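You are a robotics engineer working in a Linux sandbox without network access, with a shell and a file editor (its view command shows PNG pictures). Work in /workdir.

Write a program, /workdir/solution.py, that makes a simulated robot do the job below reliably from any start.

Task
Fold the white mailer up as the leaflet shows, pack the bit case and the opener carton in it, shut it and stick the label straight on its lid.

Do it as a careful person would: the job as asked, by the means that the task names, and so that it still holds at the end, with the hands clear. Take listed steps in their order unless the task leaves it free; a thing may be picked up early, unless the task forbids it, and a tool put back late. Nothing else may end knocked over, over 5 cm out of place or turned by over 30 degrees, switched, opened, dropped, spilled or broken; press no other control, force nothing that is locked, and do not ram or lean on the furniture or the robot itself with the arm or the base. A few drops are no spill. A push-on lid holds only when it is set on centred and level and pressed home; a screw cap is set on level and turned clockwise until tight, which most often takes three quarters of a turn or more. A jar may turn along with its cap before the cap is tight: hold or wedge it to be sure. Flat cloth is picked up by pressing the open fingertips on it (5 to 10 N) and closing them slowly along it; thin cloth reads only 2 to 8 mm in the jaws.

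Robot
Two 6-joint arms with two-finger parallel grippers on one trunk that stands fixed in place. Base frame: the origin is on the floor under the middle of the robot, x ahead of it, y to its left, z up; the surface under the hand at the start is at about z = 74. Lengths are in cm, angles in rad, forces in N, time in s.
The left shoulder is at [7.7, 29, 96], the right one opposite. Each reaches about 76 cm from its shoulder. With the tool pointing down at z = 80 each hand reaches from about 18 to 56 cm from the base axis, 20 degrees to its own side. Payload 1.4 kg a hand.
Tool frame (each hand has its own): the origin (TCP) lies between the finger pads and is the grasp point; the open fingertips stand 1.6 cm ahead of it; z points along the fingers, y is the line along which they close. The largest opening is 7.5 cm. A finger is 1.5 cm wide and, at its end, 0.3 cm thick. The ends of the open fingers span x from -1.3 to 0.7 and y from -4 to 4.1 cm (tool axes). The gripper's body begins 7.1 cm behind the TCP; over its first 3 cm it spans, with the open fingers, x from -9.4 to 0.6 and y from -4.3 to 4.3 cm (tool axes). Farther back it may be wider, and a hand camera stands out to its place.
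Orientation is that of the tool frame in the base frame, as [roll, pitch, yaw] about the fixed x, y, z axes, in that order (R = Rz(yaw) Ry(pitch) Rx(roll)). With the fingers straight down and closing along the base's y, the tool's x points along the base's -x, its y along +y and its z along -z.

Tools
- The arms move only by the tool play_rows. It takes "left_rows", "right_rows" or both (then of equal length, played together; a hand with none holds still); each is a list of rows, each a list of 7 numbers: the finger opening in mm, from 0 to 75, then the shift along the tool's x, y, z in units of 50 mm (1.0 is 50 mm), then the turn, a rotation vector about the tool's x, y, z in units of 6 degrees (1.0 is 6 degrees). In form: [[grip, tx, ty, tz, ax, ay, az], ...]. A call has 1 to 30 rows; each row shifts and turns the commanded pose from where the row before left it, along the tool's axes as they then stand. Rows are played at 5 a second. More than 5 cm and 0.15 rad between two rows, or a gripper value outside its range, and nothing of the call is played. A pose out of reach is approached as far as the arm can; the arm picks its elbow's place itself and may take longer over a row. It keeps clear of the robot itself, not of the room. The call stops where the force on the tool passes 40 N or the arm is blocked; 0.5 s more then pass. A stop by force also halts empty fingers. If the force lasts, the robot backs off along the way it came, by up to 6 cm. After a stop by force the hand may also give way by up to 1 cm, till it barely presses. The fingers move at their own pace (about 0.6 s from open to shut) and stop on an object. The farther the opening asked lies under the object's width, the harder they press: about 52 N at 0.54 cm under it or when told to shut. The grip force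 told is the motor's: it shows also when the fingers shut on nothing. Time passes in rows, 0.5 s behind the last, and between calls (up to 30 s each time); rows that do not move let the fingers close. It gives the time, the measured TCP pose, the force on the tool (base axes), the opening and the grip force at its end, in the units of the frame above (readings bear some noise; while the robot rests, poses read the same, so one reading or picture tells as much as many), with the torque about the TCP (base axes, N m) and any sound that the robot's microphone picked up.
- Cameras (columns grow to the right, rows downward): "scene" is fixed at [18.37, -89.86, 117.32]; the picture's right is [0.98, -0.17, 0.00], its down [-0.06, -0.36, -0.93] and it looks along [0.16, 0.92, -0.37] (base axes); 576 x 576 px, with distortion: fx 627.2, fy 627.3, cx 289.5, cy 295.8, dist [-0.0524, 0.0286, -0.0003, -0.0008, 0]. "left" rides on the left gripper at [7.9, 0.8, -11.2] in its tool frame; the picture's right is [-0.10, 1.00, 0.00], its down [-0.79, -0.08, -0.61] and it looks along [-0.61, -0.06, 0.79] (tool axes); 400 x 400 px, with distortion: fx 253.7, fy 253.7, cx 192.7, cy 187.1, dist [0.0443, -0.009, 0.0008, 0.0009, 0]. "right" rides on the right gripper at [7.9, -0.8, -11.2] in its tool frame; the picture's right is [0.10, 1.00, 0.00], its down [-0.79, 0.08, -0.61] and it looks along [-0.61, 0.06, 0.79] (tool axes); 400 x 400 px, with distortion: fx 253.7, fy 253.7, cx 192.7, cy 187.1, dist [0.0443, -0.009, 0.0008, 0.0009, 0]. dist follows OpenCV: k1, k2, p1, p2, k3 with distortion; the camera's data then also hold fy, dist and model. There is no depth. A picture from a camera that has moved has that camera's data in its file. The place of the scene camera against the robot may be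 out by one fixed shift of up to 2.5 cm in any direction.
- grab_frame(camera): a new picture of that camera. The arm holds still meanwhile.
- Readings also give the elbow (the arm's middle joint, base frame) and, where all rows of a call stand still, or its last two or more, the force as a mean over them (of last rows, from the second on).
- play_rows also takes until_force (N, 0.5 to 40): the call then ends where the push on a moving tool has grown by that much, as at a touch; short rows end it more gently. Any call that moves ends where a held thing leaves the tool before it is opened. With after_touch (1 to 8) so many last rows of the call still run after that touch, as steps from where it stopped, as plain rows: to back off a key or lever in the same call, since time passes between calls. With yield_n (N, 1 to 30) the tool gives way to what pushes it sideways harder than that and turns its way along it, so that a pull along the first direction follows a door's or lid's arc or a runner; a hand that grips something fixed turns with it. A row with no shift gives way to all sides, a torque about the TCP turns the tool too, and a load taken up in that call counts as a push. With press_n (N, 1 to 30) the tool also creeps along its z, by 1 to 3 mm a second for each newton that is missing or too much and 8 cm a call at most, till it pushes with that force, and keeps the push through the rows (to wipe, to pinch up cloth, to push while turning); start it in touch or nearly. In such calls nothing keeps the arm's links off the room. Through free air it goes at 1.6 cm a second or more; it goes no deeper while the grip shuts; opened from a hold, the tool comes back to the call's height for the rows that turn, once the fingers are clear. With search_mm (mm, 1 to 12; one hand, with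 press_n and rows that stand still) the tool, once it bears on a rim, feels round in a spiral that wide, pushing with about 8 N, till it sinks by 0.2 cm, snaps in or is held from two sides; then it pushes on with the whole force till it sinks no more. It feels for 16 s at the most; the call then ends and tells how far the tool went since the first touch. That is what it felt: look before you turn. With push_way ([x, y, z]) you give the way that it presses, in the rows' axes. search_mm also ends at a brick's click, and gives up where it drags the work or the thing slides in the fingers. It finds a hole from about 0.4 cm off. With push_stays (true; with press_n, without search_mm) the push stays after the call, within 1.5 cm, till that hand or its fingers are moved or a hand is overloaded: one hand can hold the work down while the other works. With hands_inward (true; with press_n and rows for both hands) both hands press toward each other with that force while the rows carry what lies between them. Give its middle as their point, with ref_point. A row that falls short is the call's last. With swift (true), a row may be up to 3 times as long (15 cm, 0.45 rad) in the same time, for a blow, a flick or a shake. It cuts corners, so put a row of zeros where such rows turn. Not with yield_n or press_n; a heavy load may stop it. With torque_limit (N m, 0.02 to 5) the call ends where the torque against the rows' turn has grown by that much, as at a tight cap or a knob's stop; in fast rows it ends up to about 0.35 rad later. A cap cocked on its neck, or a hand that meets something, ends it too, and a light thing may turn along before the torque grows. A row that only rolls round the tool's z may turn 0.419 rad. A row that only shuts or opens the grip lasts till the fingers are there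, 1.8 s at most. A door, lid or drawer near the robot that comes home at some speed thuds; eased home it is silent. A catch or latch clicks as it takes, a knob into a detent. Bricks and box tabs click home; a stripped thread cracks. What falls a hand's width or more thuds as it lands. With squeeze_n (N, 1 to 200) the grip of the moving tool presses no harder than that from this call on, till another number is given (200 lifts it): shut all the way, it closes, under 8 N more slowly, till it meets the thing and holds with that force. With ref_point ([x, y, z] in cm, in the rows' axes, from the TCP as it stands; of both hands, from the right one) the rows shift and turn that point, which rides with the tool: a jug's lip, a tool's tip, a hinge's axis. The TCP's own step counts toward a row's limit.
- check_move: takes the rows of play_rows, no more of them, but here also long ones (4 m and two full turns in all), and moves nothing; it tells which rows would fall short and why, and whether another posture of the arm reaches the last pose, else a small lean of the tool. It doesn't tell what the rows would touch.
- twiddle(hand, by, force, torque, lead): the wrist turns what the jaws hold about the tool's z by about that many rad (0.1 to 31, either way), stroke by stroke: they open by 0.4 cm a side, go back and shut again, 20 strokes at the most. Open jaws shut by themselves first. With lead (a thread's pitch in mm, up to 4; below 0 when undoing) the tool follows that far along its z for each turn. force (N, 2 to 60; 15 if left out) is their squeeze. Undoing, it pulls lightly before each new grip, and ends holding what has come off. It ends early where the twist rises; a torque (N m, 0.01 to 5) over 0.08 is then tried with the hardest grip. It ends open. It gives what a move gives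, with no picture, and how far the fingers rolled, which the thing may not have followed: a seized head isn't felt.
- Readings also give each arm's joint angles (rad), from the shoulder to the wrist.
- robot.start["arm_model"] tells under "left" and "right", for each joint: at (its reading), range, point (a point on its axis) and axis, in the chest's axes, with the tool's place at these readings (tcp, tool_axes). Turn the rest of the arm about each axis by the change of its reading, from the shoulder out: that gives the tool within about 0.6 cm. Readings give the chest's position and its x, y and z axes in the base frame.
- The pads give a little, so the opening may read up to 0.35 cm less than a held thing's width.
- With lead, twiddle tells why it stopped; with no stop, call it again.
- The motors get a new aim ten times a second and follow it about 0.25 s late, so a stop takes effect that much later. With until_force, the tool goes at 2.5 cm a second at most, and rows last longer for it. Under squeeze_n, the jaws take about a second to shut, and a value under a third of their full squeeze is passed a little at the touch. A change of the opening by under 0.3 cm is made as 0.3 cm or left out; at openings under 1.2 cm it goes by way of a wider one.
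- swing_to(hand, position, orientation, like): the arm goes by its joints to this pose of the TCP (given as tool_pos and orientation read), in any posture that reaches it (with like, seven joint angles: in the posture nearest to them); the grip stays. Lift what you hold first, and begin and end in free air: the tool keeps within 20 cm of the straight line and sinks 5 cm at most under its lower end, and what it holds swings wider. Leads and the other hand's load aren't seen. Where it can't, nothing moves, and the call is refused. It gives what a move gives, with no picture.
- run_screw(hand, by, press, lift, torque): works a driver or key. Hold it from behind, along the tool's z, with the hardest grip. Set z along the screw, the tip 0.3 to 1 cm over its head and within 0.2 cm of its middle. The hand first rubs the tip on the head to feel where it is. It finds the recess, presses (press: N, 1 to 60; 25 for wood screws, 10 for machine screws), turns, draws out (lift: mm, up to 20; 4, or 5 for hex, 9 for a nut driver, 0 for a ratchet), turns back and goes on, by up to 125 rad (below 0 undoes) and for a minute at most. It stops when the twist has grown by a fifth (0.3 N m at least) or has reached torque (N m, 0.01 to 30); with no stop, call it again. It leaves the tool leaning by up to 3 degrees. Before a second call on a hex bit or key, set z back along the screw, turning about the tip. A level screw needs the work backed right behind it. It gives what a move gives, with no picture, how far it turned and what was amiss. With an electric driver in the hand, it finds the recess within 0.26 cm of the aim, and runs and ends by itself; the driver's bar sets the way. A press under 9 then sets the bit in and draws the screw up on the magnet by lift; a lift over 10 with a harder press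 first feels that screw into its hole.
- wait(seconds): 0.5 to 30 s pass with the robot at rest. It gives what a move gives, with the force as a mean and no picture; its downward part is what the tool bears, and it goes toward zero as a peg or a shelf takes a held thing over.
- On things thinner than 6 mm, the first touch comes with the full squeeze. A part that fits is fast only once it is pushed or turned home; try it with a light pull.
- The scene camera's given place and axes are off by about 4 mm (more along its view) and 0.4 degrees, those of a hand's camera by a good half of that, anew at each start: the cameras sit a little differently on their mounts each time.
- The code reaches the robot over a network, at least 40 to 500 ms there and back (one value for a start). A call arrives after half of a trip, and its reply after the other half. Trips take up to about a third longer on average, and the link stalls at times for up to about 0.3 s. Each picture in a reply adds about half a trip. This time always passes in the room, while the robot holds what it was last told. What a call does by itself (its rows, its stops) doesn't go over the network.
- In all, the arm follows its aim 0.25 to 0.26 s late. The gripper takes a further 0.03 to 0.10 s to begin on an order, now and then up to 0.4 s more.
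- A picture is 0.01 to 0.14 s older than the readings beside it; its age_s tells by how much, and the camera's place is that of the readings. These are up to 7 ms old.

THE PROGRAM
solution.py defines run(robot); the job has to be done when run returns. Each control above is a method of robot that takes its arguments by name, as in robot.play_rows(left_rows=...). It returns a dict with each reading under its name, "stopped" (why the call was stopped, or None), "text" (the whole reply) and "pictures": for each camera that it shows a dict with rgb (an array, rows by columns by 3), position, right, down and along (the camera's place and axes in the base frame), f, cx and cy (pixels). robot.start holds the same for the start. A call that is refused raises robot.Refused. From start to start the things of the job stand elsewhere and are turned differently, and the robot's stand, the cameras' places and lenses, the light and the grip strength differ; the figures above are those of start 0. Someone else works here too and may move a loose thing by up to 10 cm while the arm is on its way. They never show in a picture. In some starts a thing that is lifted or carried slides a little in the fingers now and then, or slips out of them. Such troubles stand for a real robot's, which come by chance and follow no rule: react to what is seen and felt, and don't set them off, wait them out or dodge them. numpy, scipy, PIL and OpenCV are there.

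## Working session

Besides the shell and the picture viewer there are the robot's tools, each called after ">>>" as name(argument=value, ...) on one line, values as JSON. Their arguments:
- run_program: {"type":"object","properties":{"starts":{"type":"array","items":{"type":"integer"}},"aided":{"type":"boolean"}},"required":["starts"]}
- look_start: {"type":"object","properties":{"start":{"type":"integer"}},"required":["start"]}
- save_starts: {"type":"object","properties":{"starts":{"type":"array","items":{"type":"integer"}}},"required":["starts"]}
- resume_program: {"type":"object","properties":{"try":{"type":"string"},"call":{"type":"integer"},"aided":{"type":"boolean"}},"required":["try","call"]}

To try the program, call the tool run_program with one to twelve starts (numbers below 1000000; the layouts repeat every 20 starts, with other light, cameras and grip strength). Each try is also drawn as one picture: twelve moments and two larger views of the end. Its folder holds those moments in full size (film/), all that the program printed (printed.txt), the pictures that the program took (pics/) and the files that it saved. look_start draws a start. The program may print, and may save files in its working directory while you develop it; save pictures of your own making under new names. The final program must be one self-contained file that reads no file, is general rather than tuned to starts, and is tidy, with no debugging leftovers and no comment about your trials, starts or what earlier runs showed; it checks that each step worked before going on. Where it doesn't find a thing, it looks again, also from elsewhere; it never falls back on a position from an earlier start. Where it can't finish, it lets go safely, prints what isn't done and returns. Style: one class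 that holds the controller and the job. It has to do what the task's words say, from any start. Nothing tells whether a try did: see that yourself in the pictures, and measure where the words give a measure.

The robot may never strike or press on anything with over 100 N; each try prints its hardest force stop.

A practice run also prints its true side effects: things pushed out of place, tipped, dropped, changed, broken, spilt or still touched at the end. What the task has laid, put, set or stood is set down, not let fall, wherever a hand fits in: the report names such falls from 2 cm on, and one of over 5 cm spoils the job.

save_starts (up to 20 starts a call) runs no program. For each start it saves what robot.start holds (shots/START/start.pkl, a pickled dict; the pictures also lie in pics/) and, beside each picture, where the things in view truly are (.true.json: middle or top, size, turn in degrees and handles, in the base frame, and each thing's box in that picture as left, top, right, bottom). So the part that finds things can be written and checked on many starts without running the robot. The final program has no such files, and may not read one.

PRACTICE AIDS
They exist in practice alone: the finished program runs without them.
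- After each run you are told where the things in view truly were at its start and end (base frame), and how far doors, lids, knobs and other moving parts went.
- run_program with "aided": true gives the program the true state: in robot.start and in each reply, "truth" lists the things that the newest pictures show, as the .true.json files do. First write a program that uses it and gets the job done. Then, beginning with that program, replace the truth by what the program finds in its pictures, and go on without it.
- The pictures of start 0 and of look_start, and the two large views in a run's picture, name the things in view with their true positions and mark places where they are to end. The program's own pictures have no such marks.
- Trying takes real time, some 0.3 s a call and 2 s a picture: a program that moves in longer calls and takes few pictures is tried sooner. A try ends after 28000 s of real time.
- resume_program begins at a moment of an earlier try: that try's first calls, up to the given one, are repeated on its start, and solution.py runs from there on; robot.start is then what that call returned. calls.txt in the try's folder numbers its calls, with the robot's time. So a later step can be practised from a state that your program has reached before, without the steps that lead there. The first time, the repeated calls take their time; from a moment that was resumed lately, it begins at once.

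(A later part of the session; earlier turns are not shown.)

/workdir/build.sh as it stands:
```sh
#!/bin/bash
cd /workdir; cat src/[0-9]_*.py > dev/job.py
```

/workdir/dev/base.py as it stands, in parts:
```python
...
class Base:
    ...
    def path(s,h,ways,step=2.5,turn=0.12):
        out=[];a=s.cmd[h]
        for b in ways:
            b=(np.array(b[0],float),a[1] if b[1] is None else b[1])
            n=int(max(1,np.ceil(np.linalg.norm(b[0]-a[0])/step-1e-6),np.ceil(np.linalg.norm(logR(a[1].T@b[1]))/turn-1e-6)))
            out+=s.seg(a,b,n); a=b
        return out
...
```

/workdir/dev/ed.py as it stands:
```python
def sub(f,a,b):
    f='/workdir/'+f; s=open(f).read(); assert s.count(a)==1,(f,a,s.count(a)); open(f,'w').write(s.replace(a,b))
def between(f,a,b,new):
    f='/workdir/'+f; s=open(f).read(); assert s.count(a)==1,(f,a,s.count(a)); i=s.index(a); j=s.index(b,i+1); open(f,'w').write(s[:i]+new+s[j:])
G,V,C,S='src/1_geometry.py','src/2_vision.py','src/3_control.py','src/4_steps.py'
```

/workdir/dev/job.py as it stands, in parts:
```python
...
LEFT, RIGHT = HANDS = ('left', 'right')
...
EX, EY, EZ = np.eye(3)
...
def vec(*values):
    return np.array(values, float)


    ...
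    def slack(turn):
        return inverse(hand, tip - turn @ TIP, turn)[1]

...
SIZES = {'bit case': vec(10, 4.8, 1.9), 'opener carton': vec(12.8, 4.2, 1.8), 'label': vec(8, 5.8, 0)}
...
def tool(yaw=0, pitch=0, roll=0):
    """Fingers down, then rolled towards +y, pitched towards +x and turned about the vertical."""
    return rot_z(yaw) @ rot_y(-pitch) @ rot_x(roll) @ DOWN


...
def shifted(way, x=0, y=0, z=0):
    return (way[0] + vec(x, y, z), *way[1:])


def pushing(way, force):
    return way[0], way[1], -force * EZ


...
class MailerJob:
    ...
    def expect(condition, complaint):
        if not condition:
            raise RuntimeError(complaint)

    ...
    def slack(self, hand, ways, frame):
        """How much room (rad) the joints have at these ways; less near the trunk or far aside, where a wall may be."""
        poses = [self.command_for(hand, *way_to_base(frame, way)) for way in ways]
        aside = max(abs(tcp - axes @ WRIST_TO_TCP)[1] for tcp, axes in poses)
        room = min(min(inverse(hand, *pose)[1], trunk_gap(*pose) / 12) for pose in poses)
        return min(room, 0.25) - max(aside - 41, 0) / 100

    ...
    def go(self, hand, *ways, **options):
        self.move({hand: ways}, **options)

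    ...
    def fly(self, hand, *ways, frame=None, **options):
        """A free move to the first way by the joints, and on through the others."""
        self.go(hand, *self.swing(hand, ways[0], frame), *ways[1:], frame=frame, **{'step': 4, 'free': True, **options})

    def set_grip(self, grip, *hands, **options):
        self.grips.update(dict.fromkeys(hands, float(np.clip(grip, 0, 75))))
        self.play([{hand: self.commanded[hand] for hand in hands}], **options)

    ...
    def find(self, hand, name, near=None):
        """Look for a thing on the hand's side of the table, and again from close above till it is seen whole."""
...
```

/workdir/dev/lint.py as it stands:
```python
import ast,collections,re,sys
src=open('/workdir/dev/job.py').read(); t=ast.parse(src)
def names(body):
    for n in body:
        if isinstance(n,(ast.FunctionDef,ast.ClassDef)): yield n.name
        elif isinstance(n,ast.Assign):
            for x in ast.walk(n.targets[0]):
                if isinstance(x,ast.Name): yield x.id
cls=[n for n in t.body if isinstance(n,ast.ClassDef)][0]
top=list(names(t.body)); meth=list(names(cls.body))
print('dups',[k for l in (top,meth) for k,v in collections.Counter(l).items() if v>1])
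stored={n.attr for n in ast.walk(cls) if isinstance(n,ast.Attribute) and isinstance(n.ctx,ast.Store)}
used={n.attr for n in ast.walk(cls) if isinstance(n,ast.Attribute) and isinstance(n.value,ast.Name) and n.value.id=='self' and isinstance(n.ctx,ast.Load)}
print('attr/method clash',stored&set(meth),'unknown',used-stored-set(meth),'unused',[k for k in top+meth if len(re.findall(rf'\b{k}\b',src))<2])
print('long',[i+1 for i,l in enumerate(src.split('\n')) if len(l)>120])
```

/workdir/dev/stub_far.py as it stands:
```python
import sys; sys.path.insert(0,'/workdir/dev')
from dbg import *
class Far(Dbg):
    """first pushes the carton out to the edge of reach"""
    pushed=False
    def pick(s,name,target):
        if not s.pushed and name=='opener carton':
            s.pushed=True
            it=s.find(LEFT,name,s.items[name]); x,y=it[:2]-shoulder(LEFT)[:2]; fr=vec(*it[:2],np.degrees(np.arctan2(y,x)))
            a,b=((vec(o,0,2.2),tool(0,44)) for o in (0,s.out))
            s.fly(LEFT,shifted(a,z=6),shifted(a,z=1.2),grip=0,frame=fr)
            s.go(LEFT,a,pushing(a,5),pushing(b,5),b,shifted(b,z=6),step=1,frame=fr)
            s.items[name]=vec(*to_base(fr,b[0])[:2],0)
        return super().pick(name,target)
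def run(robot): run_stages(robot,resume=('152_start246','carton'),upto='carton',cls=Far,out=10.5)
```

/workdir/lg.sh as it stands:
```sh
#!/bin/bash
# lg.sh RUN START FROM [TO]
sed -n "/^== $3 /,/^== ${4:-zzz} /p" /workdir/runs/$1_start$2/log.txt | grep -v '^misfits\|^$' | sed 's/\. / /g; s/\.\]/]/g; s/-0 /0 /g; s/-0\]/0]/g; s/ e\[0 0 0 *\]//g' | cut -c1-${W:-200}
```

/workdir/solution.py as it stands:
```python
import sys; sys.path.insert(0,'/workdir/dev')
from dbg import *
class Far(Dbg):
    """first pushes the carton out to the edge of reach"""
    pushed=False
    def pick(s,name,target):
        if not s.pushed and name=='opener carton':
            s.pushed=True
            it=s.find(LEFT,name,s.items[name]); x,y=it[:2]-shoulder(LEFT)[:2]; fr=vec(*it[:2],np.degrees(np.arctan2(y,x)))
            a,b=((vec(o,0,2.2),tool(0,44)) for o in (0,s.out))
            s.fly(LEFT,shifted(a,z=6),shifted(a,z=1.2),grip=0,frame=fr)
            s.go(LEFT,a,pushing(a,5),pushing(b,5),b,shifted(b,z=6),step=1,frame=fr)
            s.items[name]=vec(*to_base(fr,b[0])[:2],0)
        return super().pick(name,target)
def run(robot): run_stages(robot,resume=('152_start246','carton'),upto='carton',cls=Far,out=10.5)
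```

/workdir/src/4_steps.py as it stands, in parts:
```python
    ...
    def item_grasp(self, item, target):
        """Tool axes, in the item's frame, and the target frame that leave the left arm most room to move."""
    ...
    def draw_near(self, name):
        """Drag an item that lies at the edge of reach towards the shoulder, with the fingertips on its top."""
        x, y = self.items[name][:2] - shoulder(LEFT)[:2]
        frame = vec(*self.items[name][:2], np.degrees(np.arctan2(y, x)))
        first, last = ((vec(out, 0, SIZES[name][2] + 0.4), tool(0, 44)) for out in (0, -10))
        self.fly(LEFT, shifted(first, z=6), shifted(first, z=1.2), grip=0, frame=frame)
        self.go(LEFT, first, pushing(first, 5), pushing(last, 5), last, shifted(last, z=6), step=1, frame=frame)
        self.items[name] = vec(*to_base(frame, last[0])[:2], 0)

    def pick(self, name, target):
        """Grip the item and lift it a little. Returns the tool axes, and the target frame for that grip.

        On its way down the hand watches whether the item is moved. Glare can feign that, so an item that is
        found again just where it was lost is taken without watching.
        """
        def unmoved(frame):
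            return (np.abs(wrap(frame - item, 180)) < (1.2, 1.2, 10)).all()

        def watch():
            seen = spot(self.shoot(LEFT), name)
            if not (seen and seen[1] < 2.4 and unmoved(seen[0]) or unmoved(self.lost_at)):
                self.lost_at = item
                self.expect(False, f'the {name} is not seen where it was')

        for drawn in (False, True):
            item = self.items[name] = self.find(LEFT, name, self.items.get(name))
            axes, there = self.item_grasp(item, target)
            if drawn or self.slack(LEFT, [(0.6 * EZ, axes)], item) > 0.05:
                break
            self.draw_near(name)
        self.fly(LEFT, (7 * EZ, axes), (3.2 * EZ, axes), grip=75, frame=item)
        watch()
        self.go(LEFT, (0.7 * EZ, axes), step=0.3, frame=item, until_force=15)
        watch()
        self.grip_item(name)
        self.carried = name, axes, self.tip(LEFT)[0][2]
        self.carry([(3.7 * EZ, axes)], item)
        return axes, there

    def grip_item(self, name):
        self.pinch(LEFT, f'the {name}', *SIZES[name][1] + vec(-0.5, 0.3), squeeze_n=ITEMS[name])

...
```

```bash
cd /workdir && W=230 ./lg.sh 153 246 carton | head -80
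```

```text
== carton call 377
378 [559] stand_box:1696 L[-0.8 21 14.8] e[0.2 0 -0.2] F[3 -1 0] o7.47 R[-1.1 -20.8 15.3] e[-0.1 0.2 0.3] F[-5 0 0] o7.45 
381 LOOK stand_box:1698 [38.8 9.1 6.5] w0.04 206/294 ERR [0.1 -0.1 0.3] tuck+4
382 [562] pack:1712 R[-3.1 -36 17.8] e[-0.1 0 -0.2] F[3 0 1] o7.45 
383 [566] pick:9 L[20.7 30.3 10.9] e[0.1 -0.2 0.1] F[-7 -1 0] o7.47 
found opener carton [ 60.6  43.7 -22.4] error [-0.39, 0.12] 0.6 pictures 1
385 [568] pick:11 L[25.6 31.9 3.5] e[0.1 0 0.1] F[-2 1 1] o0.0 
386 [572] pick:12 L[35.8 33.4 7.8] e[-0.1 0.1 -0.4] F[0 -2 -2] o0.0 
387 [574] pick:1254 L[29.1 31.7 9.4] e[-0.1 0 -0.4] F[4 1 0] o7.47 
389 [576] pick:1254 L[28.5 31 10.1] e[0.1 0 0.4] F[-5 0 0] o7.47 
found opener carton [ 71.5  46.4 -23.2] error [-0.65, -0.09] -0.1 pictures 2
391 [578] draw_near:1234 L[36.5 33.5 3.6] e[-0.2 0.1 0.2] F[3 1 1] o0.0 
392 [583] draw_near:1235 L[26.7 32.2 7.7] e[-0.1 0.1 -0.5] F[0 0 -1] o0.0 
393 [584] pick:1254 L[21.8 31 10.8] e[0.1 0.2 -0.1] F[-6 -1 0] o7.5 
395 [586] pick:1254 L[29.8 31.6 9.6] e[0 0.1 -0.2] F[-9 -1 0] o7.5 
found opener carton [ 71.2  46.2 -23.2] error [-0.67, -0.25] -0.1 pictures 2
397 [589] pick:1259 L[40.1 33.9 7.9] F[-4 -1 2] o7.5  !! out of reach left hand out of reach, approached as far as the arm can: row 10 (row 10: the arm is stretched; short by 2.9 cm and 0.035 rad)
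398 [590] pick:1259 L[40.1 33.9 7.9] F[-2 0 0] o7.5  !! out of reach left hand out of reach, approached as far as the arm can: row 1 (row 1: the arm is stretched; short by 3.3 cm and 0.052 rad)
399 [591] pick:1259 L[40.2 34 7.8] F[-2 -1 1] o7.5  !! out of reach left hand out of reach, approached as far as the arm can: row 1 (row 1: the arm is stretched; short by 3.4 cm and 0.052 rad)
!!!! FAIL pack the opener carton the opener carton is not seen where it was ['pack:1714', 'pick:14', 'pick:1260', 'watch:1251']
402 [592] back_out:1072 L[40.5 34.4 6.7] F[-1 0 2] o7.5  !! out of reach left hand out of reach, approached as far as the arm can: row 1 (row 1: the arm is stretched; short by 1.2 cm and 0.035 rad)
!!!! FAIL pack the opener carton a move was stopped (out of reach) ['let_go:1993', 'back_out:1072']
404 [593] back_out:1072 L[40.5 33.9 6.4] e[0 -0.4 -0.3] F[10 2 -2] o7.5 
405 [594] back_out:1074 L[40.5 33.9 6.4] e[0 -0.4 -0.3] F[8 2 -2] o7.5 
406 [595] back_out:1077 L[35 36.3 14.7] e[0.3 -0.2 -0.3] F[0 -1 -2] o7.5 
407 [596] back_out:1072 R[-3.3 -36 17.8] e[-0.1 0 -0.1] F[3 0 0] o7.45 
408 [597] back_out:1074 R[-3.3 -36 17.8] e[-0.1 0 -0.1] F[2 0 1] o7.45 
409 [600] review:2008 L[-1 21 15.1] e[0 0 0.1] F[4 1 -1] o7.5 R[-1.4 -21 15.1] e[-0.4 0 0.1] F[-4 -1 0] o7.45 
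412 LOOK review:2009 [38.8 9.3 6.3] w0.04 198/279 ERR [0 0 0.1] tuck+4
413 [602] stand_box:1696 L[-1 21.1 15 ] e[0 0.1 0 ] F[-2 0 -1] o7.5 R[-1.1 -21.1 15.1] e[-0.1 -0.1 0.1] F[-4 -1 -1] o7.45 
416 LOOK stand_box:1698 [38.8 9.3 6.4] w0.04 200/280 ERR [0.1 0 0.2] tuck+4
417 [605] pack:1712 R[-3 -36 18.1] e[0 0 0.1] F[2 0 -1] o7.45 
418 [608] pick:1254 L[29.7 31.2 9.9] e[0.1 -0.2 0.1] F[-9 0 -1] o7.5 
found opener carton [ 71.1  46.5 -22.8] error [-0.73, 0.11] 0.2 pictures 1
420 [611] draw_near:1234 L[36.3 33.2 3.5] e[0 -0.2 0.1] F[-9 -1 1] o0.0 
421 [615] draw_near:1235 L[26.3 32.1 7.9] e[-0.1 0 -0.3] F[0 0 -2] o0.0 
422 [617] pick:1254 L[21.5 30.9 10.9] e[0.1 0.1 0 ] F[-4 -1 -1] o7.47 
found opener carton [ 63.5  44  -22.3] error [-0.3, -0.14] -0.2 pictures 1
424 [620] pick:1259 L[28.3 31.9 3.2] e[-0.2 0.2 0 ] F[0 0 2] o7.47 
426 [622] pick:1261 L[28.5 31.7 0.7] F[-3 -1 2] o7.47 
428 [626] pick:1263 L[28.5 31.6 0.7] e[0 -0.1 0 ] F[0 0 1] o4.12 
429 [627] pick:1265 L[28.4 31.7 3 ] e[-0.1 0 -0.7] F[0 0 -3] o4.12 
430 [633] pack:1716 L[0.1 -0.1 9.7] e[-0.2 0.1 0 ] F[1 0 1] o4.12 | o[ 0   0.3 10  -0.3]
432 [635] set_down:1287 L[0.4 0 5.8] e[-0.1 0.1 -0.1] F[-1 1 1] o4.12 | o[0.4 0.5 6.2 1.7]
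433 [638] set_down:1289 L[0.4 0 2.7] e[-0.1 0.1 0.1] F[0 1 5] o4.12 | o[0.4 0.5 3.1 1.7]
434 [638] set_down:1291 L[0.5 0 2.6] e[-0.1 0.1 0 ] F[-3 0 1] o5.12 
435 [640] set_down:1293 L[0.4 0.1 9.7] e[-0.1 0.2 -0.3] F[0 0 -2] o5.12 
437 [642] pack:1721 L[-0.5 18 10.1] e[-0.1 0.1 0.1] F[-3 -1 0] o5.12 
== end call 437
```

```bash
cd /workdir && cat > tmp/e2.py <<'E'
import sys; sys.path.insert(0,'/workdir/dev')
from ed import *
sub(S,'''        for drawn in (False, True):
            item = self.items[name] = self.find(LEFT, name, self.items.get(name))
            axes, there = self.item_grasp(item, target)
            if drawn or self.slack(LEFT, [(0.6 * EZ, axes)], item) > 0.05:
                break
            self.draw_near(name)
''','''        item = self.items[name] = self.find(LEFT, name, self.items.get(name))
        axes, there = self.item_grasp(item, target)
        if item[0] > 48 and self.slack(LEFT, [(0.6 * EZ, axes)], item) < 0.05:
            self.draw_near(name)
            self.expect(False, f'the {name} lay at the edge of reach')
''')
sub(S,'''        first, last = ((vec(out, 0, SIZES[name][2] + 0.4), tool(0, 44)) for out in (0, -10))
        self.fly(LEFT, shifted(first, z=6), shifted(first, z=1.2), grip=0, frame=frame)
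        self.go(LEFT, first, pushing(first, 5), pushing(last, 5), last, shifted(last, z=6), step=1, frame=frame)
''','''        first, last = ((vec(out, 0, SIZES[name][2]), tool(0, 44)) for out in (0, -10))
        self.fly(LEFT, shifted(first, z=6), shifted(first, z=1.6), grip=0, frame=frame)
        self.go(LEFT, first, pushing(first, 5), pushing(last, 5), step=1, frame=frame)
        self.go(LEFT, last, shifted(last, z=6), free=True, frame=frame)
''')
E
python3 tmp/e2.py && ./build.sh && python3 dev/lint.py; cp dev/stub_far.py solution.py
```

```text
dups []
attr/method clash set() unknown set() unused ['__init__']
long []
```

>>> resume_program(try="152_start246", call=377, aided=true)

```text
start 246: the program ran to its end; ended at 718 s after 134 calls; force stops 0; side effects: none; picture: runs/154_start246/film.png
truly, at the start (base frame, cm): white mailer middle [41.3, 2.1, 74.1], turned -99.0 degrees; bit case middle [46.6, 39.4, 74.9], turned 10.0 degrees; white mailer inside top [41.7, 2.0, 74.3], turned -99.0 degrees; opener carton middle [61.0, 43.5, 74.9], turned -23.0 degrees; label middle [52.9, -28.0, 81.5], turned -86.0 degrees; white mailer right front ear middle [31.3, -7.9, 74.1], turned to -0.0 degrees (shut 90.0, open 0.0); white mailer front wall middle [32.9, 3.3, 74.1], turned to 0.0 degrees (shut 90.0, open 0.0); white mailer right outer wall middle [39.4, -10.3, 74.1], turned to -0.0 degrees (shut 90.0, open 0.0); white mailer right wall top middle [38.9, -13.7, 74.1], turned to 0.0 degrees (shut 90.0, open 0.0); white mailer right inner wall middle [38.4, -17.1, 74.1], turned to 0.0 degrees (shut 90.0, open 0.0); white mailer left front ear middle [34.7, 14.6, 74.1], turned to -0.0 degrees (shut 90.0, open 0.0); white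 mailer right back ear middle [47.9, -10.4, 74.1], turned to 0.0 degrees (shut 90.0, open 0.0); white mailer left outer wall middle [43.2, 14.4, 74.1], turned to -0.0 degrees (shut 90.0, open 0.0); white mailer left wall top middle [43.7, 17.9, 74.1], turned to 0.0 degrees (shut 90.0, open 0.0); white mailer left inner wall middle [44.2, 21.3, 74.1], turned to 0.0 degrees (shut 90.0, open 0.0); white mailer back wall middle [49.8, 0.8, 74.1], turned to -0.0 degrees (shut 90.0, open 0.0)
truly, at the end (base frame, cm): white mailer middle [38.8, 9.1, 74.1], turned -84.0 degrees; opener carton middle [72.5, 46.4, 74.9], turned -23.0 degrees; label middle [52.9, -28.0, 81.5], turned -86.0 degrees; label feeder middle [57.2, -27.7, 77.7], turned -86.0 degrees; white mailer left lid wing middle [46.3, 20.4, 85.0], turned to 9.2 degrees (shut 90.0, open 0.0); white mailer right lid wing middle [48.9, -0.4, 84.8], turned to 0.0 degrees (shut 90.0, open 0.0); white mailer right wall top middle [39.8, 0.1, 80.5], turned to 80.0 degrees (shut 90.0, open 0.0); white mailer left back ear middle [41.2, 18.4, 77.4], turned to 89.4 degrees (shut 90.0, open 0.0); white mailer right outer wall middle [39.8, -0.2, 77.3], turned to 89.6 degrees (shut 90.0, open 0.0); white mailer left wall top middle [37.8, 18.0, 80.5], turned to 80.1 degrees (shut 90.0, open 0.0); white mailer right back ear middle [43.1, 0.5, 77.4], turned to 89.4 degrees (shut 90.0, open 0.0); white mailer tuck flap middle [49.5, 10.2, 91.7], turned to 57.7 degrees (shut 90.0, open 0.0); white mailer left inner wall middle [37.9, 17.6, 77.5], turned to 99.1 degrees (shut 90.0, open 0.0); white mailer lid middle [47.8, 10.0, 84.8], turned to -27.0 degrees (shut 90.0, open 0.0); white mailer left front ear middle [34.8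, 17.7, 77.1], turned to 89.5 degrees (shut 90.0, open 0.0); white mailer back wall middle [44.5, 9.7, 77.3], turned to 83.4 degrees (shut 90.0, open 0.0)
truly, parts that move: white mailer right front ear turns from 90 (shut) to 0 (open) degrees: -0 at the start, -0 to 89.5 on the way, 89.5 at the end; white mailer front wall turns from 90 (shut) to 0 (open) degrees: 0 at the start, 0 to 90.5 on the way, 90.5 at the end; white mailer right outer wall turns from 90 (shut) to 0 (open) degrees: -0 at the start, -0 to 89.6 on the way, 89.6 at the end; white mailer right wall top turns from 90 (shut) to 0 (open) degrees: 0 at the start, 0 to 80 on the way, 80 at the end; white mailer right inner wall turns from 90 (shut) to 0 (open) degrees: 0 at the start, 0 to 99.3 on the way, 99.3 at the end; white mailer left front ear turns from 90 (shut) to 0 (open) degrees: -0 at the start, -0 to 89.5 on the way, 89.5 at the end; white mailer right back ear turns from 90 (shut) to 0 (open) degrees: 0 at the start, 0 to 89.4 on the way, 89.4 at the end; white mailer left outer wall turns from 90 (shut) to 0 (open) degrees: -0 at the start, -0 to 89.6 on the way, 89.6 at the end
Trying to pack the opener carton: the opener carton lay at the edge of reach.
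Trying to pack the opener carton: the opener carton lay at the edge of reach.
Trying to pack the opener carton: the opener carton lay at the edge of reach.
Trying to pack the opener carton: the opener carton lay at the edge of reach.
Trying to pack the opener carton: the opener carton lay at the edge of reach.
Trying to pack the opener carton: the opener carton lay at the edge of reach.
Not done: pack the opener carton.
```

```bash
cd /workdir && W=230 ./lg.sh 154 246 carton | head -80
```

```text
== carton call 377
378 [559] stand_box:1696 L[-0.8 21 14.8] e[0.2 0 -0.2] F[3 -1 0] o7.47 R[-1.1 -20.8 15.3] e[-0.1 0.2 0.3] F[-5 0 0] o7.45 
381 LOOK stand_box:1698 [38.8 9.2 6.3] lid-29 w0.04 201/278 ERR [0.1 -0.1 0.2] tuck+4
382 [562] pack:1712 R[-3.1 -36 17.9] e[-0.1 0 -0.1] F[4 0 1] o7.45 
383 [565] pick:9 L[20.6 30.3 10.9] e[0 -0.2 0.1] F[-2 0 0] o7.47 
found opener carton [ 60.6  43.7 -22.5] error [-0.39, 0.06] 0.5 pictures 1
385 [568] pick:11 L[25.5 31.9 3.5] e[0.1 0 0.1] F[1 1 2] o0.0 
386 [572] pick:12 L[36 33.4 8.1] e[0.1 0.1 -0.1] F[-8 -3 0] o0.0 
387 [574] pick:1254 L[29 31.6 9.3] e[-0.1 -0.1 -0.5] F[7 1 -1] o7.47 
389 [576] pick:1254 L[28.5 31 10.1] e[0.2 0.1 0.3] F[-8 0 -1] o7.47 
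found opener carton [ 71.5  46.4 -22.5] error [-0.59, -0.01] 0.5 pictures 2
391 [578] draw_near:1234 L[36.4 33.6 3.7] e[-0.2 0.2 0.3] F[1 1 2] o0.0 
392 [581] draw_near:1235 L[25.8 31.9 0.5] e[-0.8 -0.2 -1.3] F[6 0 0] o0.0 
393 [583] draw_near:1236 L[26.6 32.2 7.3] e[0 0.2 -0.5] F[0 0 -2] o0.0 
!!!! FAIL pack the opener carton the opener carton lay at the edge of reach ['pack:1714', 'pick:14', 'pick:1258']
395 [584] back_out:1072 L[26.6 32.3 7.3] F[2 -1 -2] o0.0 
396 [584] back_out:1074 L[26.6 32.3 7.3] F[2 0 -2] o0.0 
397 [586] back_out:1077 L[22 31.5 14.8] e[0.2 -0.1 -0.2] F[0 -1 -3] o0.0 
398 [587] back_out:1072 R[-3.2 -36 17.9] F[2 0 1] o7.45 
399 [588] back_out:1074 R[-3.2 -36 17.9] F[3 0 0] o7.45 
400 [591] review:2008 L[-1 21.2 15.1] e[0 0.2 0.1] F[4 2 0] o7.5 R[-1.1 -21.1 15.1] e[-0.1 -0.1 0.1] F[-4 0 -1] o7.45 
403 LOOK review:2009 [38.8 9.1 6.4] w0.04 200/291 ERR [0.1 -0.2 0.2] tuck+4
404 [594] stand_box:1696 L[-1.1 21 15 ] e[-0.1 0 0 ] F[3 0 1] o7.5 R[-1.1 -21 15 ] e[-0.1 0 0 ] F[2 0 -1] o7.45 
407 LOOK stand_box:1698 [38.8 9.2 6.3] w0.04 197/280 ERR [0 -0.1 0.2] tuck+4
408 [596] pack:1712 R[-3 -35.9 17.9] e[0 0.1 -0.1] F[1 0 -2] o7.45 
409 [600] pick:1254 L[21.7 30.7 10.9] e[0 -0.1 0.1] F[-6 0 1] o7.5 
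411 [601] pick:1254 L[30 31.8 9.9] e[0.1 -0.1 0.2] F[-8 -1 0] o7.5 
413 [603] pick:1254 L[28.3 30.7 9.5] e[0.1 0 -0.2] F[7 0 -1] o7.5 
found opener carton [ 71.7  46.6 -22.6] error [-0.44, 0.17] 0.4 pictures 3
415 [606] draw_near:1234 L[36.9 33.6 3.7] e[0 0 0.3] F[-4 0 3] o0.0 
416 [609] draw_near:1235 L[26 32.1 0.5] e[-1 -0.1 -1.3] F[6 2 -1] o0.0 
417 [610] draw_near:1236 L[26.9 32.1 7.5] e[-0.1 0 -0.3] F[0 1 -2] o0.0 
!!!! FAIL pack the opener carton the opener carton lay at the edge of reach ['pack:1714', 'pick:14', 'pick:1258']
419 [611] back_out:1072 L[26.9 32.1 7.5] F[-1 1 -1] o0.0 
420 [612] back_out:1074 L[26.9 32.1 7.5] F[-1 -1 -1] o0.0 
421 [613] back_out:1077 L[22.1 31.4 14.9] e[0 0 -0.1] F[-1 0 -3] o0.0 
422 [614] back_out:1072 R[-3.1 -35.9 18 ] F[2 0 0] o7.45 
423 [615] back_out:1074 R[-3.1 -35.9 18 ] F[2 0 -1] o7.45 
424 [618] review:2008 L[-1 21 15.1] e[0 0 0.1] F[3 0 0] o7.47 R[-1.1 -21.1 15.2] e[-0.1 -0.1 0.2] F[4 1 1] o7.45 
427 LOOK review:2009 [38.8 9.2 6.3] w0.04 192/285 ERR [0.1 -0.1 0.2] tuck+4
428 [621] stand_box:1696 L[-1 21.1 15.1] e[0 0.1 0.1] F[-3 -1 -1] o7.47 R[-1.1 -21 15.1] e[-0.1 0 0.1] F[0 -1 2] o7.45 
431 LOOK stand_box:1698 [38.8 9.3 6.5] w0.04 202/284 ERR [0.1 0 0.3] tuck+4
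432 [623] pack:1712 R[-2.8 -36 17.9] e[0.2 0 -0.1] F[4 0 1] o7.45 
433 [627] pick:1254 L[22 30.5 10.9] e[0 -0.2 0 ] F[-7 -1 -2] o7.47 
435 [629] pick:1254 L[29.7 31.7 9.7] e[-0.2 0 -0.1] F[-8 -1 -1] o7.47 
found opener carton [ 71.3  46.2 -23.2] error [-0.62, -0.23] -0.1 pictures 2
437 [631] draw_near:1234 L[36.6 33.1 3.6] e[0.1 0.1 0.2] F[-8 -2 1] o0.0 
438 [634] draw_near:1235 L[25.9 31.7 0.5] e[-0.7 0 -1.3] F[5 1 -1] o0.0 
439 [636] draw_near:1236 L[26.7 31.7 7.4] e[0.1 0.1 -0.4] F[0 -1 -3] o0.0 
!!!! FAIL pack the opener carton the opener carton lay at the edge of reach ['pack:1714', 'pick:14', 'pick:1258']
441 [637] back_out:1072 L[26.7 31.8 7.3] e[0 0 -0.1] F[1 0 -1] o0.0 
442 [638] back_out:1074 L[26.7 31.8 7.3] e[0 0 -0.1] F[1 0 0] o0.0 
443 [639] back_out:1077 L[22 31 14.8] e[0.1 -0.1 -0.2] F[0 0 -2] o0.0 
444 [640] back_out:1072 R[-2.9 -36 17.9] e[0 0.1 0 ] F[1 -1 -1] o7.45 
445 [641] back_out:1074 R[-2.9 -36 17.9] e[0 0.1 0 ] F[0 0 -2] o7.45 
446 [644] review:2008 L[-1 21 15.3] e[0 0 0.3] F[3 1 0] o7.5 R[-1.4 -20.9 15.2] e[-0.4 0.1 0.2] F[-4 -1 -1] o7.45 
449 LOOK review:2009 [38.8 9.2 6.4] w0.04 206/286 ERR [0.1 -0.1 0.2] tuck+4
450 [646] stand_box:1696 L[-1.2 21.1 15.1] e[-0.2 0.1 0.1] F[0 -1 0] o7.5 R[-0.9 -20.8 15.1] e[0.1 0.2 0.1] F[-2 0 0] o7.45 
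453 LOOK stand_box:1698 [38.8 9.2 6.5] w0.04 213/290 ERR [0.1 -0.1 0.3] tuck+4
454 [649] pack:1712 R[-2.7 -36.3 17.8] e[0.3 -0.3 -0.2] F[2 0 -1] o7.45 
455 [653] pick:1254 L[21.7 30.3 10.9] e[0.1 -0.3 0.1] F[-8 -2 -1] o7.5 
457 [655] pick:1254 L[28.5 31.4 9.9] e[0 0.2 0.1] F[-8 -1 0] o7.5 
found opener carton [ 71.7  46.4 -22.8] error [-0.64, -0.06] 0.3 pictures 2
459 [657] draw_near:1234 L[36.7 33.5 3.3] e[-0.2 0.1 -0.1] F[6 1 -1] o0.0 
460 [660] draw_near:1235 L[26.3 31.8 0.5] e[-0.8 -0.2 -1.3] F[6 1 -2] o0.0 
461 [662] draw_near:1236 L[27 31.7 7.4] e[0 -0.3 -0.4] F[0 0 -3] o0.0 
!!!! FAIL pack the opener carton the opener carton lay at the edge of reach ['pack:1714', 'pick:14', 'pick:1258']
463 [663] back_out:1072 L[27.1 31.7 7.5] e[0.1 0 0.2] F[4 2 -1] o0.0 
464 [664] back_out:1074 L[27.1 31.7 7.5] e[0.1 -0.1 0.1] F[2 0 -1] o0.0 
465 [665] back_out:1077 L[22.5 31 15 ] e[0.3 -0.1 0 ] F[0 0 -3] o0.0 
466 [666] back_out:1072 R[-2.8 -36.5 17.8] e[0 -0.1 0 ] F[1 0 1] o7.45 
467 [667] back_out:1074 R[-2.8 -36.5 17.8] e[0 -0.1 0 ] F[1 -1 -1] o7.45 
468 [670] review:2008 L[-0.9 21.2 15.1] e[0.1 0.2 0.1] F[4 0 0] o7.5 R[-1.4 -20.8 15.2] e[-0.4 0.2 0.2] F[2 0 1] o7.45 
471 LOOK review:2009 [38.8 9.1 6.3] w0.04 209/288 ERR [0.1 -0.1 0.2] tuck+4
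472 [672] stand_box:1696 L[-1.1 21.1 15.1] e[-0.1 0.1 0.1] F[2 1 1] o7.5 R[-1 -21 15.1] e[0 0 0.1] F[-3 -1 0] o7.45 
475 LOOK stand_box:1698 [38.8 9.1 6.4] w0.04 203/291 ERR [0.1 -0.2 0.2] tuck+4
476 [675] pack:1712 R[-3 -35.9 18 ] e[0 0.1 0 ] F[2 0 0] o7.45 
477 [678] pick:1254 L[21.8 30.6 11 ] e[-0.1 -0.3 0.1] F[-7 0 0] o7.5 
479 [680] pick:1254 L[28.5 31.3 9.9] e[0 0 0.2] F[-5 -1 0] o7.5 
found opener carton [ 71.8  46.4 -22.8] error [-0.59, -0.08] 0.2 pictures 2
```

```bash
cd /workdir && cat > tmp/e3.py <<'E'
import sys; sys.path.insert(0,'/workdir/dev')
from ed import *
between(S,'    def draw_near(self, name):','    def pick(self, name, target):','''    def draw_near(self, name):
        """Take an item that lies at the edge of reach by its nearer end and draw it towards the robot."""
        grip = vec(1.8 - SIZES[name][0] / 2, 0, 0.7), tool(0, 45)
        far = max((self.items[name] + (0, 0, end) for end in (0, 180)), key=lambda end: self.slack(LEFT, [grip], end))
        self.fly(LEFT, shifted(grip, z=6), shifted(grip, z=2.5), grip=75, frame=far)
        self.go(LEFT, grip, step=0.3, frame=far, until_force=15)
        self.grip_item(name)
        near = self.items[name] = far - 8 * EX
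        self.go(LEFT, grip, step=1, frame=near, free=True)
        self.set_grip(75, LEFT, squeeze_n=200)
        self.go(LEFT, shifted(grip, z=6), free=True, frame=near)

''')
E
python3 tmp/e3.py && ./build.sh && python3 dev/lint.py; cp dev/stub_far.py solution.py
```

```text
dups []
attr/method clash set() unknown set() unused ['__init__']
long []
```

>>> resume_program(try="152_start246", call=377, aided=true)

```text
start 246: the program ran to its end; ended at 655 s after 73 calls; force stops 0; side effects: none; picture: runs/155_start246/film.png
truly, at the start (base frame, cm): white mailer middle [41.3, 2.1, 74.1], turned -99.0 degrees; bit case middle [46.6, 39.4, 74.9], turned 10.0 degrees; white mailer inside top [41.7, 2.0, 74.3], turned -99.0 degrees; opener carton middle [61.0, 43.5, 74.9], turned -23.0 degrees; label middle [52.9, -28.0, 81.5], turned -86.0 degrees; white mailer right front ear middle [31.3, -7.9, 74.1], turned to -0.0 degrees (shut 90.0, open 0.0); white mailer front wall middle [32.9, 3.3, 74.1], turned to 0.0 degrees (shut 90.0, open 0.0); white mailer right outer wall middle [39.4, -10.3, 74.1], turned to -0.0 degrees (shut 90.0, open 0.0); white mailer right wall top middle [38.9, -13.7, 74.1], turned to 0.0 degrees (shut 90.0, open 0.0); white mailer right inner wall middle [38.4, -17.1, 74.1], turned to 0.0 degrees (shut 90.0, open 0.0); white mailer left front ear middle [34.7, 14.6, 74.1], turned to -0.0 degrees (shut 90.0, open 0.0); white mailer right back ear middle [47.9, -10.4, 74.1], turned to 0.0 degrees (shut 90.0, open 0.0); white mailer left outer wall middle [43.2, 14.4, 74.1], turned to -0.0 degrees (shut 90.0, open 0.0); white mailer left wall top middle [43.7, 17.9, 74.1], turned to 0.0 degrees (shut 90.0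, open 0.0); white mailer left inner wall middle [44.2, 21.3, 74.1], turned to 0.0 degrees (shut 90.0, open 0.0); white mailer back wall middle [49.8, 0.8, 74.1], turned to -0.0 degrees (shut 90.0, open 0.0)
truly, at the end (base frame, cm): white mailer middle [38.8, 9.1, 74.1], turned -84.0 degrees; opener carton middle [39.1, 9.9, 77.1], turned -82.0 degrees; label middle [52.9, -28.0, 81.5], turned -86.0 degrees; white mailer left wall top middle [37.8, 18.0, 80.5], turned to 80.1 degrees (shut 90.0, open 0.0); white mailer left lid wing middle [46.3, 20.4, 85.0], turned to 9.2 degrees (shut 90.0, open 0.0); white mailer left outer wall middle [37.8, 18.3, 77.3], turned to 89.6 degrees (shut 90.0, open 0.0); white mailer left inner wall middle [37.9, 17.6, 77.5], turned to 99.1 degrees (shut 90.0, open 0.0); white mailer left back ear middle [41.2, 18.4, 77.4], turned to 89.4 degrees (shut 90.0, open 0.0); white mailer left front ear middle [34.8, 17.7, 77.1], turned to 89.5 degrees (shut 90.0, open 0.0); white mailer lid middle [47.8, 10.0, 84.8], turned to -27.0 degrees (shut 90.0, open 0.0); white mailer front wall middle [33.5, 8.5, 77.3], turned to 90.5 degrees (shut 90.0, open 0.0); white mailer back wall middle [44.5, 9.7, 77.3], turned to 83.4 degrees (shut 90.0, open 0.0); white mailer tuck flap middle [49.5, 10.2, 91.7], turned to 57.7 degrees (shut 90.0, open 0.0); label feeder middle [57.2, -27.7, 77.7], turned -86.0 degrees; white mailer right wall top middle [39.8, 0.1, 80.5], turned to 80.0 degrees (shut 90.0, open 0.0); white mailer right inner wall middle [39.7, 0.5, 77.5], turned to 99.3 degrees (shut 90.0, open 0.0)
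truly, parts that move: white mailer right front ear turns from 90 (shut) to 0 (open) degrees: -0 at the start, -0 to 89.5 on the way, 89.5 at the end; white mailer front wall turns from 90 (shut) to 0 (open) degrees: 0 at the start, 0 to 90.5 on the way, 90.5 at the end; white mailer right outer wall turns from 90 (shut) to 0 (open) degrees: -0 at the start, -0 to 89.6 on the way, 89.6 at the end; white mailer right wall top turns from 90 (shut) to 0 (open) degrees: 0 at the start, 0 to 80 on the way, 80 at the end; white mailer right inner wall turns from 90 (shut) to 0 (open) degrees: 0 at the start, 0 to 99.3 on the way, 99.3 at the end; white mailer left front ear turns from 90 (shut) to 0 (open) degrees: -0 at the start, -0 to 89.5 on the way, 89.5 at the end; white mailer right back ear turns from 90 (shut) to 0 (open) degrees: 0 at the start, 0 to 89.4 on the way, 89.4 at the end; white mailer left outer wall turns from 90 (shut) to 0 (open) degrees: -0 at the start, -0 to 89.6 on the way, 89.6 at the end
Trying to pack the opener carton: the opener carton lay at the edge of reach.
Trying to pack the opener carton: the opener carton is not seen where it was.
```

```bash
cd /workdir && W=230 ./lg.sh 155 246 carton | grep -v "back_out\|stand_box\|review" | head -50
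```

```text
== carton call 377
382 [562] pack:1714 R[-3.1 -36 17.8] e[-0.1 0 -0.2] F[4 0 1] o7.45 
383 [566] pick:9 L[20.7 30.2 10.9] e[0 -0.2 0.1] F[-7 -1 0] o7.47 
found opener carton [ 60.6  43.7 -22.3] error [-0.36, 0.07] 0.8 pictures 1
385 [568] pick:11 L[25.5 31.9 3.5] e[0.1 0 0.1] F[1 -1 0] o0.0 
386 [572] pick:12 L[35.8 33.4 7.7] e[-0.1 0.1 -0.5] F[-1 0 -2] o0.0 
387 [574] pick:1256 L[29.1 31.6 9.4] e[0 0 -0.4] F[10 1 0] o7.47 
389 [576] pick:1256 L[28.5 30.9 10 ] e[0.1 0 0.2] F[5 1 1] o7.47 
391 [577] pick:1256 L[28.1 30.9 9.4] e[-0.3 0 -0.3] F[7 0 0] o7.47 
found opener carton [ 71.8  46.6 -23.2] error [-0.39, 0.06] -0.1 pictures 3
393 [581] draw_near:1233 L[32.7 36 3.5] e[-0.2 0.2 0.3] F[-11 -3 1] o7.47 
394 [583] draw_near:1234 L[33 35.9 0.8] e[0.1 0.1 0.1] F[-4 -1 1] o7.47 
395 [586] draw_near:1235 L[33.1 35.8 0.8] e[0.2 0 0.1] F[-8 -3 2] o4.28 
396 [588] draw_near:1237 L[25.4 36.7 0.7] e[0.4 0 0 ] F[6 2 0] o4.15 
397 [589] draw_near:1238 L[25.3 36.6 0.6] e[0.4 0 -0.1] F[1 0 -1] o7.5 
398 [590] draw_near:1239 L[24.8 36.6 6.4] e[-0.2 -0.1 -0.3] F[1 0 -3] o7.5 
!!!! FAIL pack the opener carton the opener carton lay at the edge of reach ['pack:1716', 'pick:14', 'pick:1260']
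413 [602] pack:1714 R[-2.8 -36.2 18 ] e[0.2 -0.2 0 ] F[5 -1 1] o7.45 
414 [606] pick:1256 L[24.8 31.4 11 ] e[0.2 -0.1 0.2] F[5 2 1] o7.5 
found opener carton [ 64.1  46.6 -24 ] error [-0.7, -0.03] -0.9 pictures 1
416 [610] pick:1261 L[29.2 34.7 3.4] e[0 0.3 0.2] F[3 1 2] o7.5 
418 [613] pick:1263 L[29.1 34.4 0.7] e[-0.1 0 0 ] F[-3 -1 2] o7.5 
!!!! FAIL pack the opener carton the opener carton is not seen where it was ['pack:1716', 'pick:14', 'pick:1264', 'watch:1254']
434 [626] pack:1714 R[-2.8 -36.1 18.2] e[0.2 -0.1 0.2] F[4 0 1] o7.45 
435 [630] pick:1256 L[25.1 31.4 11 ] e[0.2 -0.1 0.2] F[-9 -2 -1] o7.5 
found opener carton [ 63.8  46.5 -23.2] error [-0.9, -0.08] -0.1 pictures 1
437 [633] pick:1261 L[28.8 34.5 3.2] e[-0.2 0.2 0 ] F[-4 -2 2] o7.5 
439 [636] pick:1263 L[28.8 34.3 0.8] e[-0.1 0 0.1] F[-1 -1 2] o7.5 
441 [639] pick:1265 L[28.9 34.3 0.7] F[5 2 2] o4.12 
442 [640] pick:1267 L[28.6 34.3 3.1] e[-0.3 0 -0.6] F[-1 0 -3] o4.12 
443 [646] pack:1718 L[-0.1 -0.2 9.5] e[-0.4 0.1 -0.2] F[-3 0 0] o4.12 | o[-0.1 -0.4  9.9 -1.3]
445 [648] set_down:1289 L[0.3 1.1 5.7] e[-0.2 0 -0.1] F[0 0 2] o4.12 | o[0.3 0.8 6.1 1.7]
446 [651] set_down:1291 L[0.4 1 2.7] e[-0.2 0 0.1] F[-4 2 3] o4.12 | o[0.4 0.8 3.1 1.7]
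447 [652] set_down:1293 L[0.4 1 2.7] e[-0.2 0 0.1] F[0 0 1] o5.12 
448 [654] set_down:1295 L[0.3 1.2 9.9] e[-0.3 0.2 -0.1] F[0 0 -2] o5.12 
450 [655] pack:1723 L[-0.3 18.7 10.1] e[0.1 -0.3 0.1] F[-2 -1 0] o5.12 
== end call 450
```

```bash
cd /workdir && sed -i 's/near = self.items\[name\] = far - 8 \* EX/near = self.items[name] = far - 10 * EX/' src/4_steps.py && ./build.sh && python3 dev/lint.py && cp dev/job.py solution.py && cp dev/job.py dev/cand_156.py && grep -n "far - 10" solution.py
```

```text
dups []
attr/method clash set() unknown set() unused ['__init__']
long []
1236:        near = self.items[name] = far - 10 * EX
```

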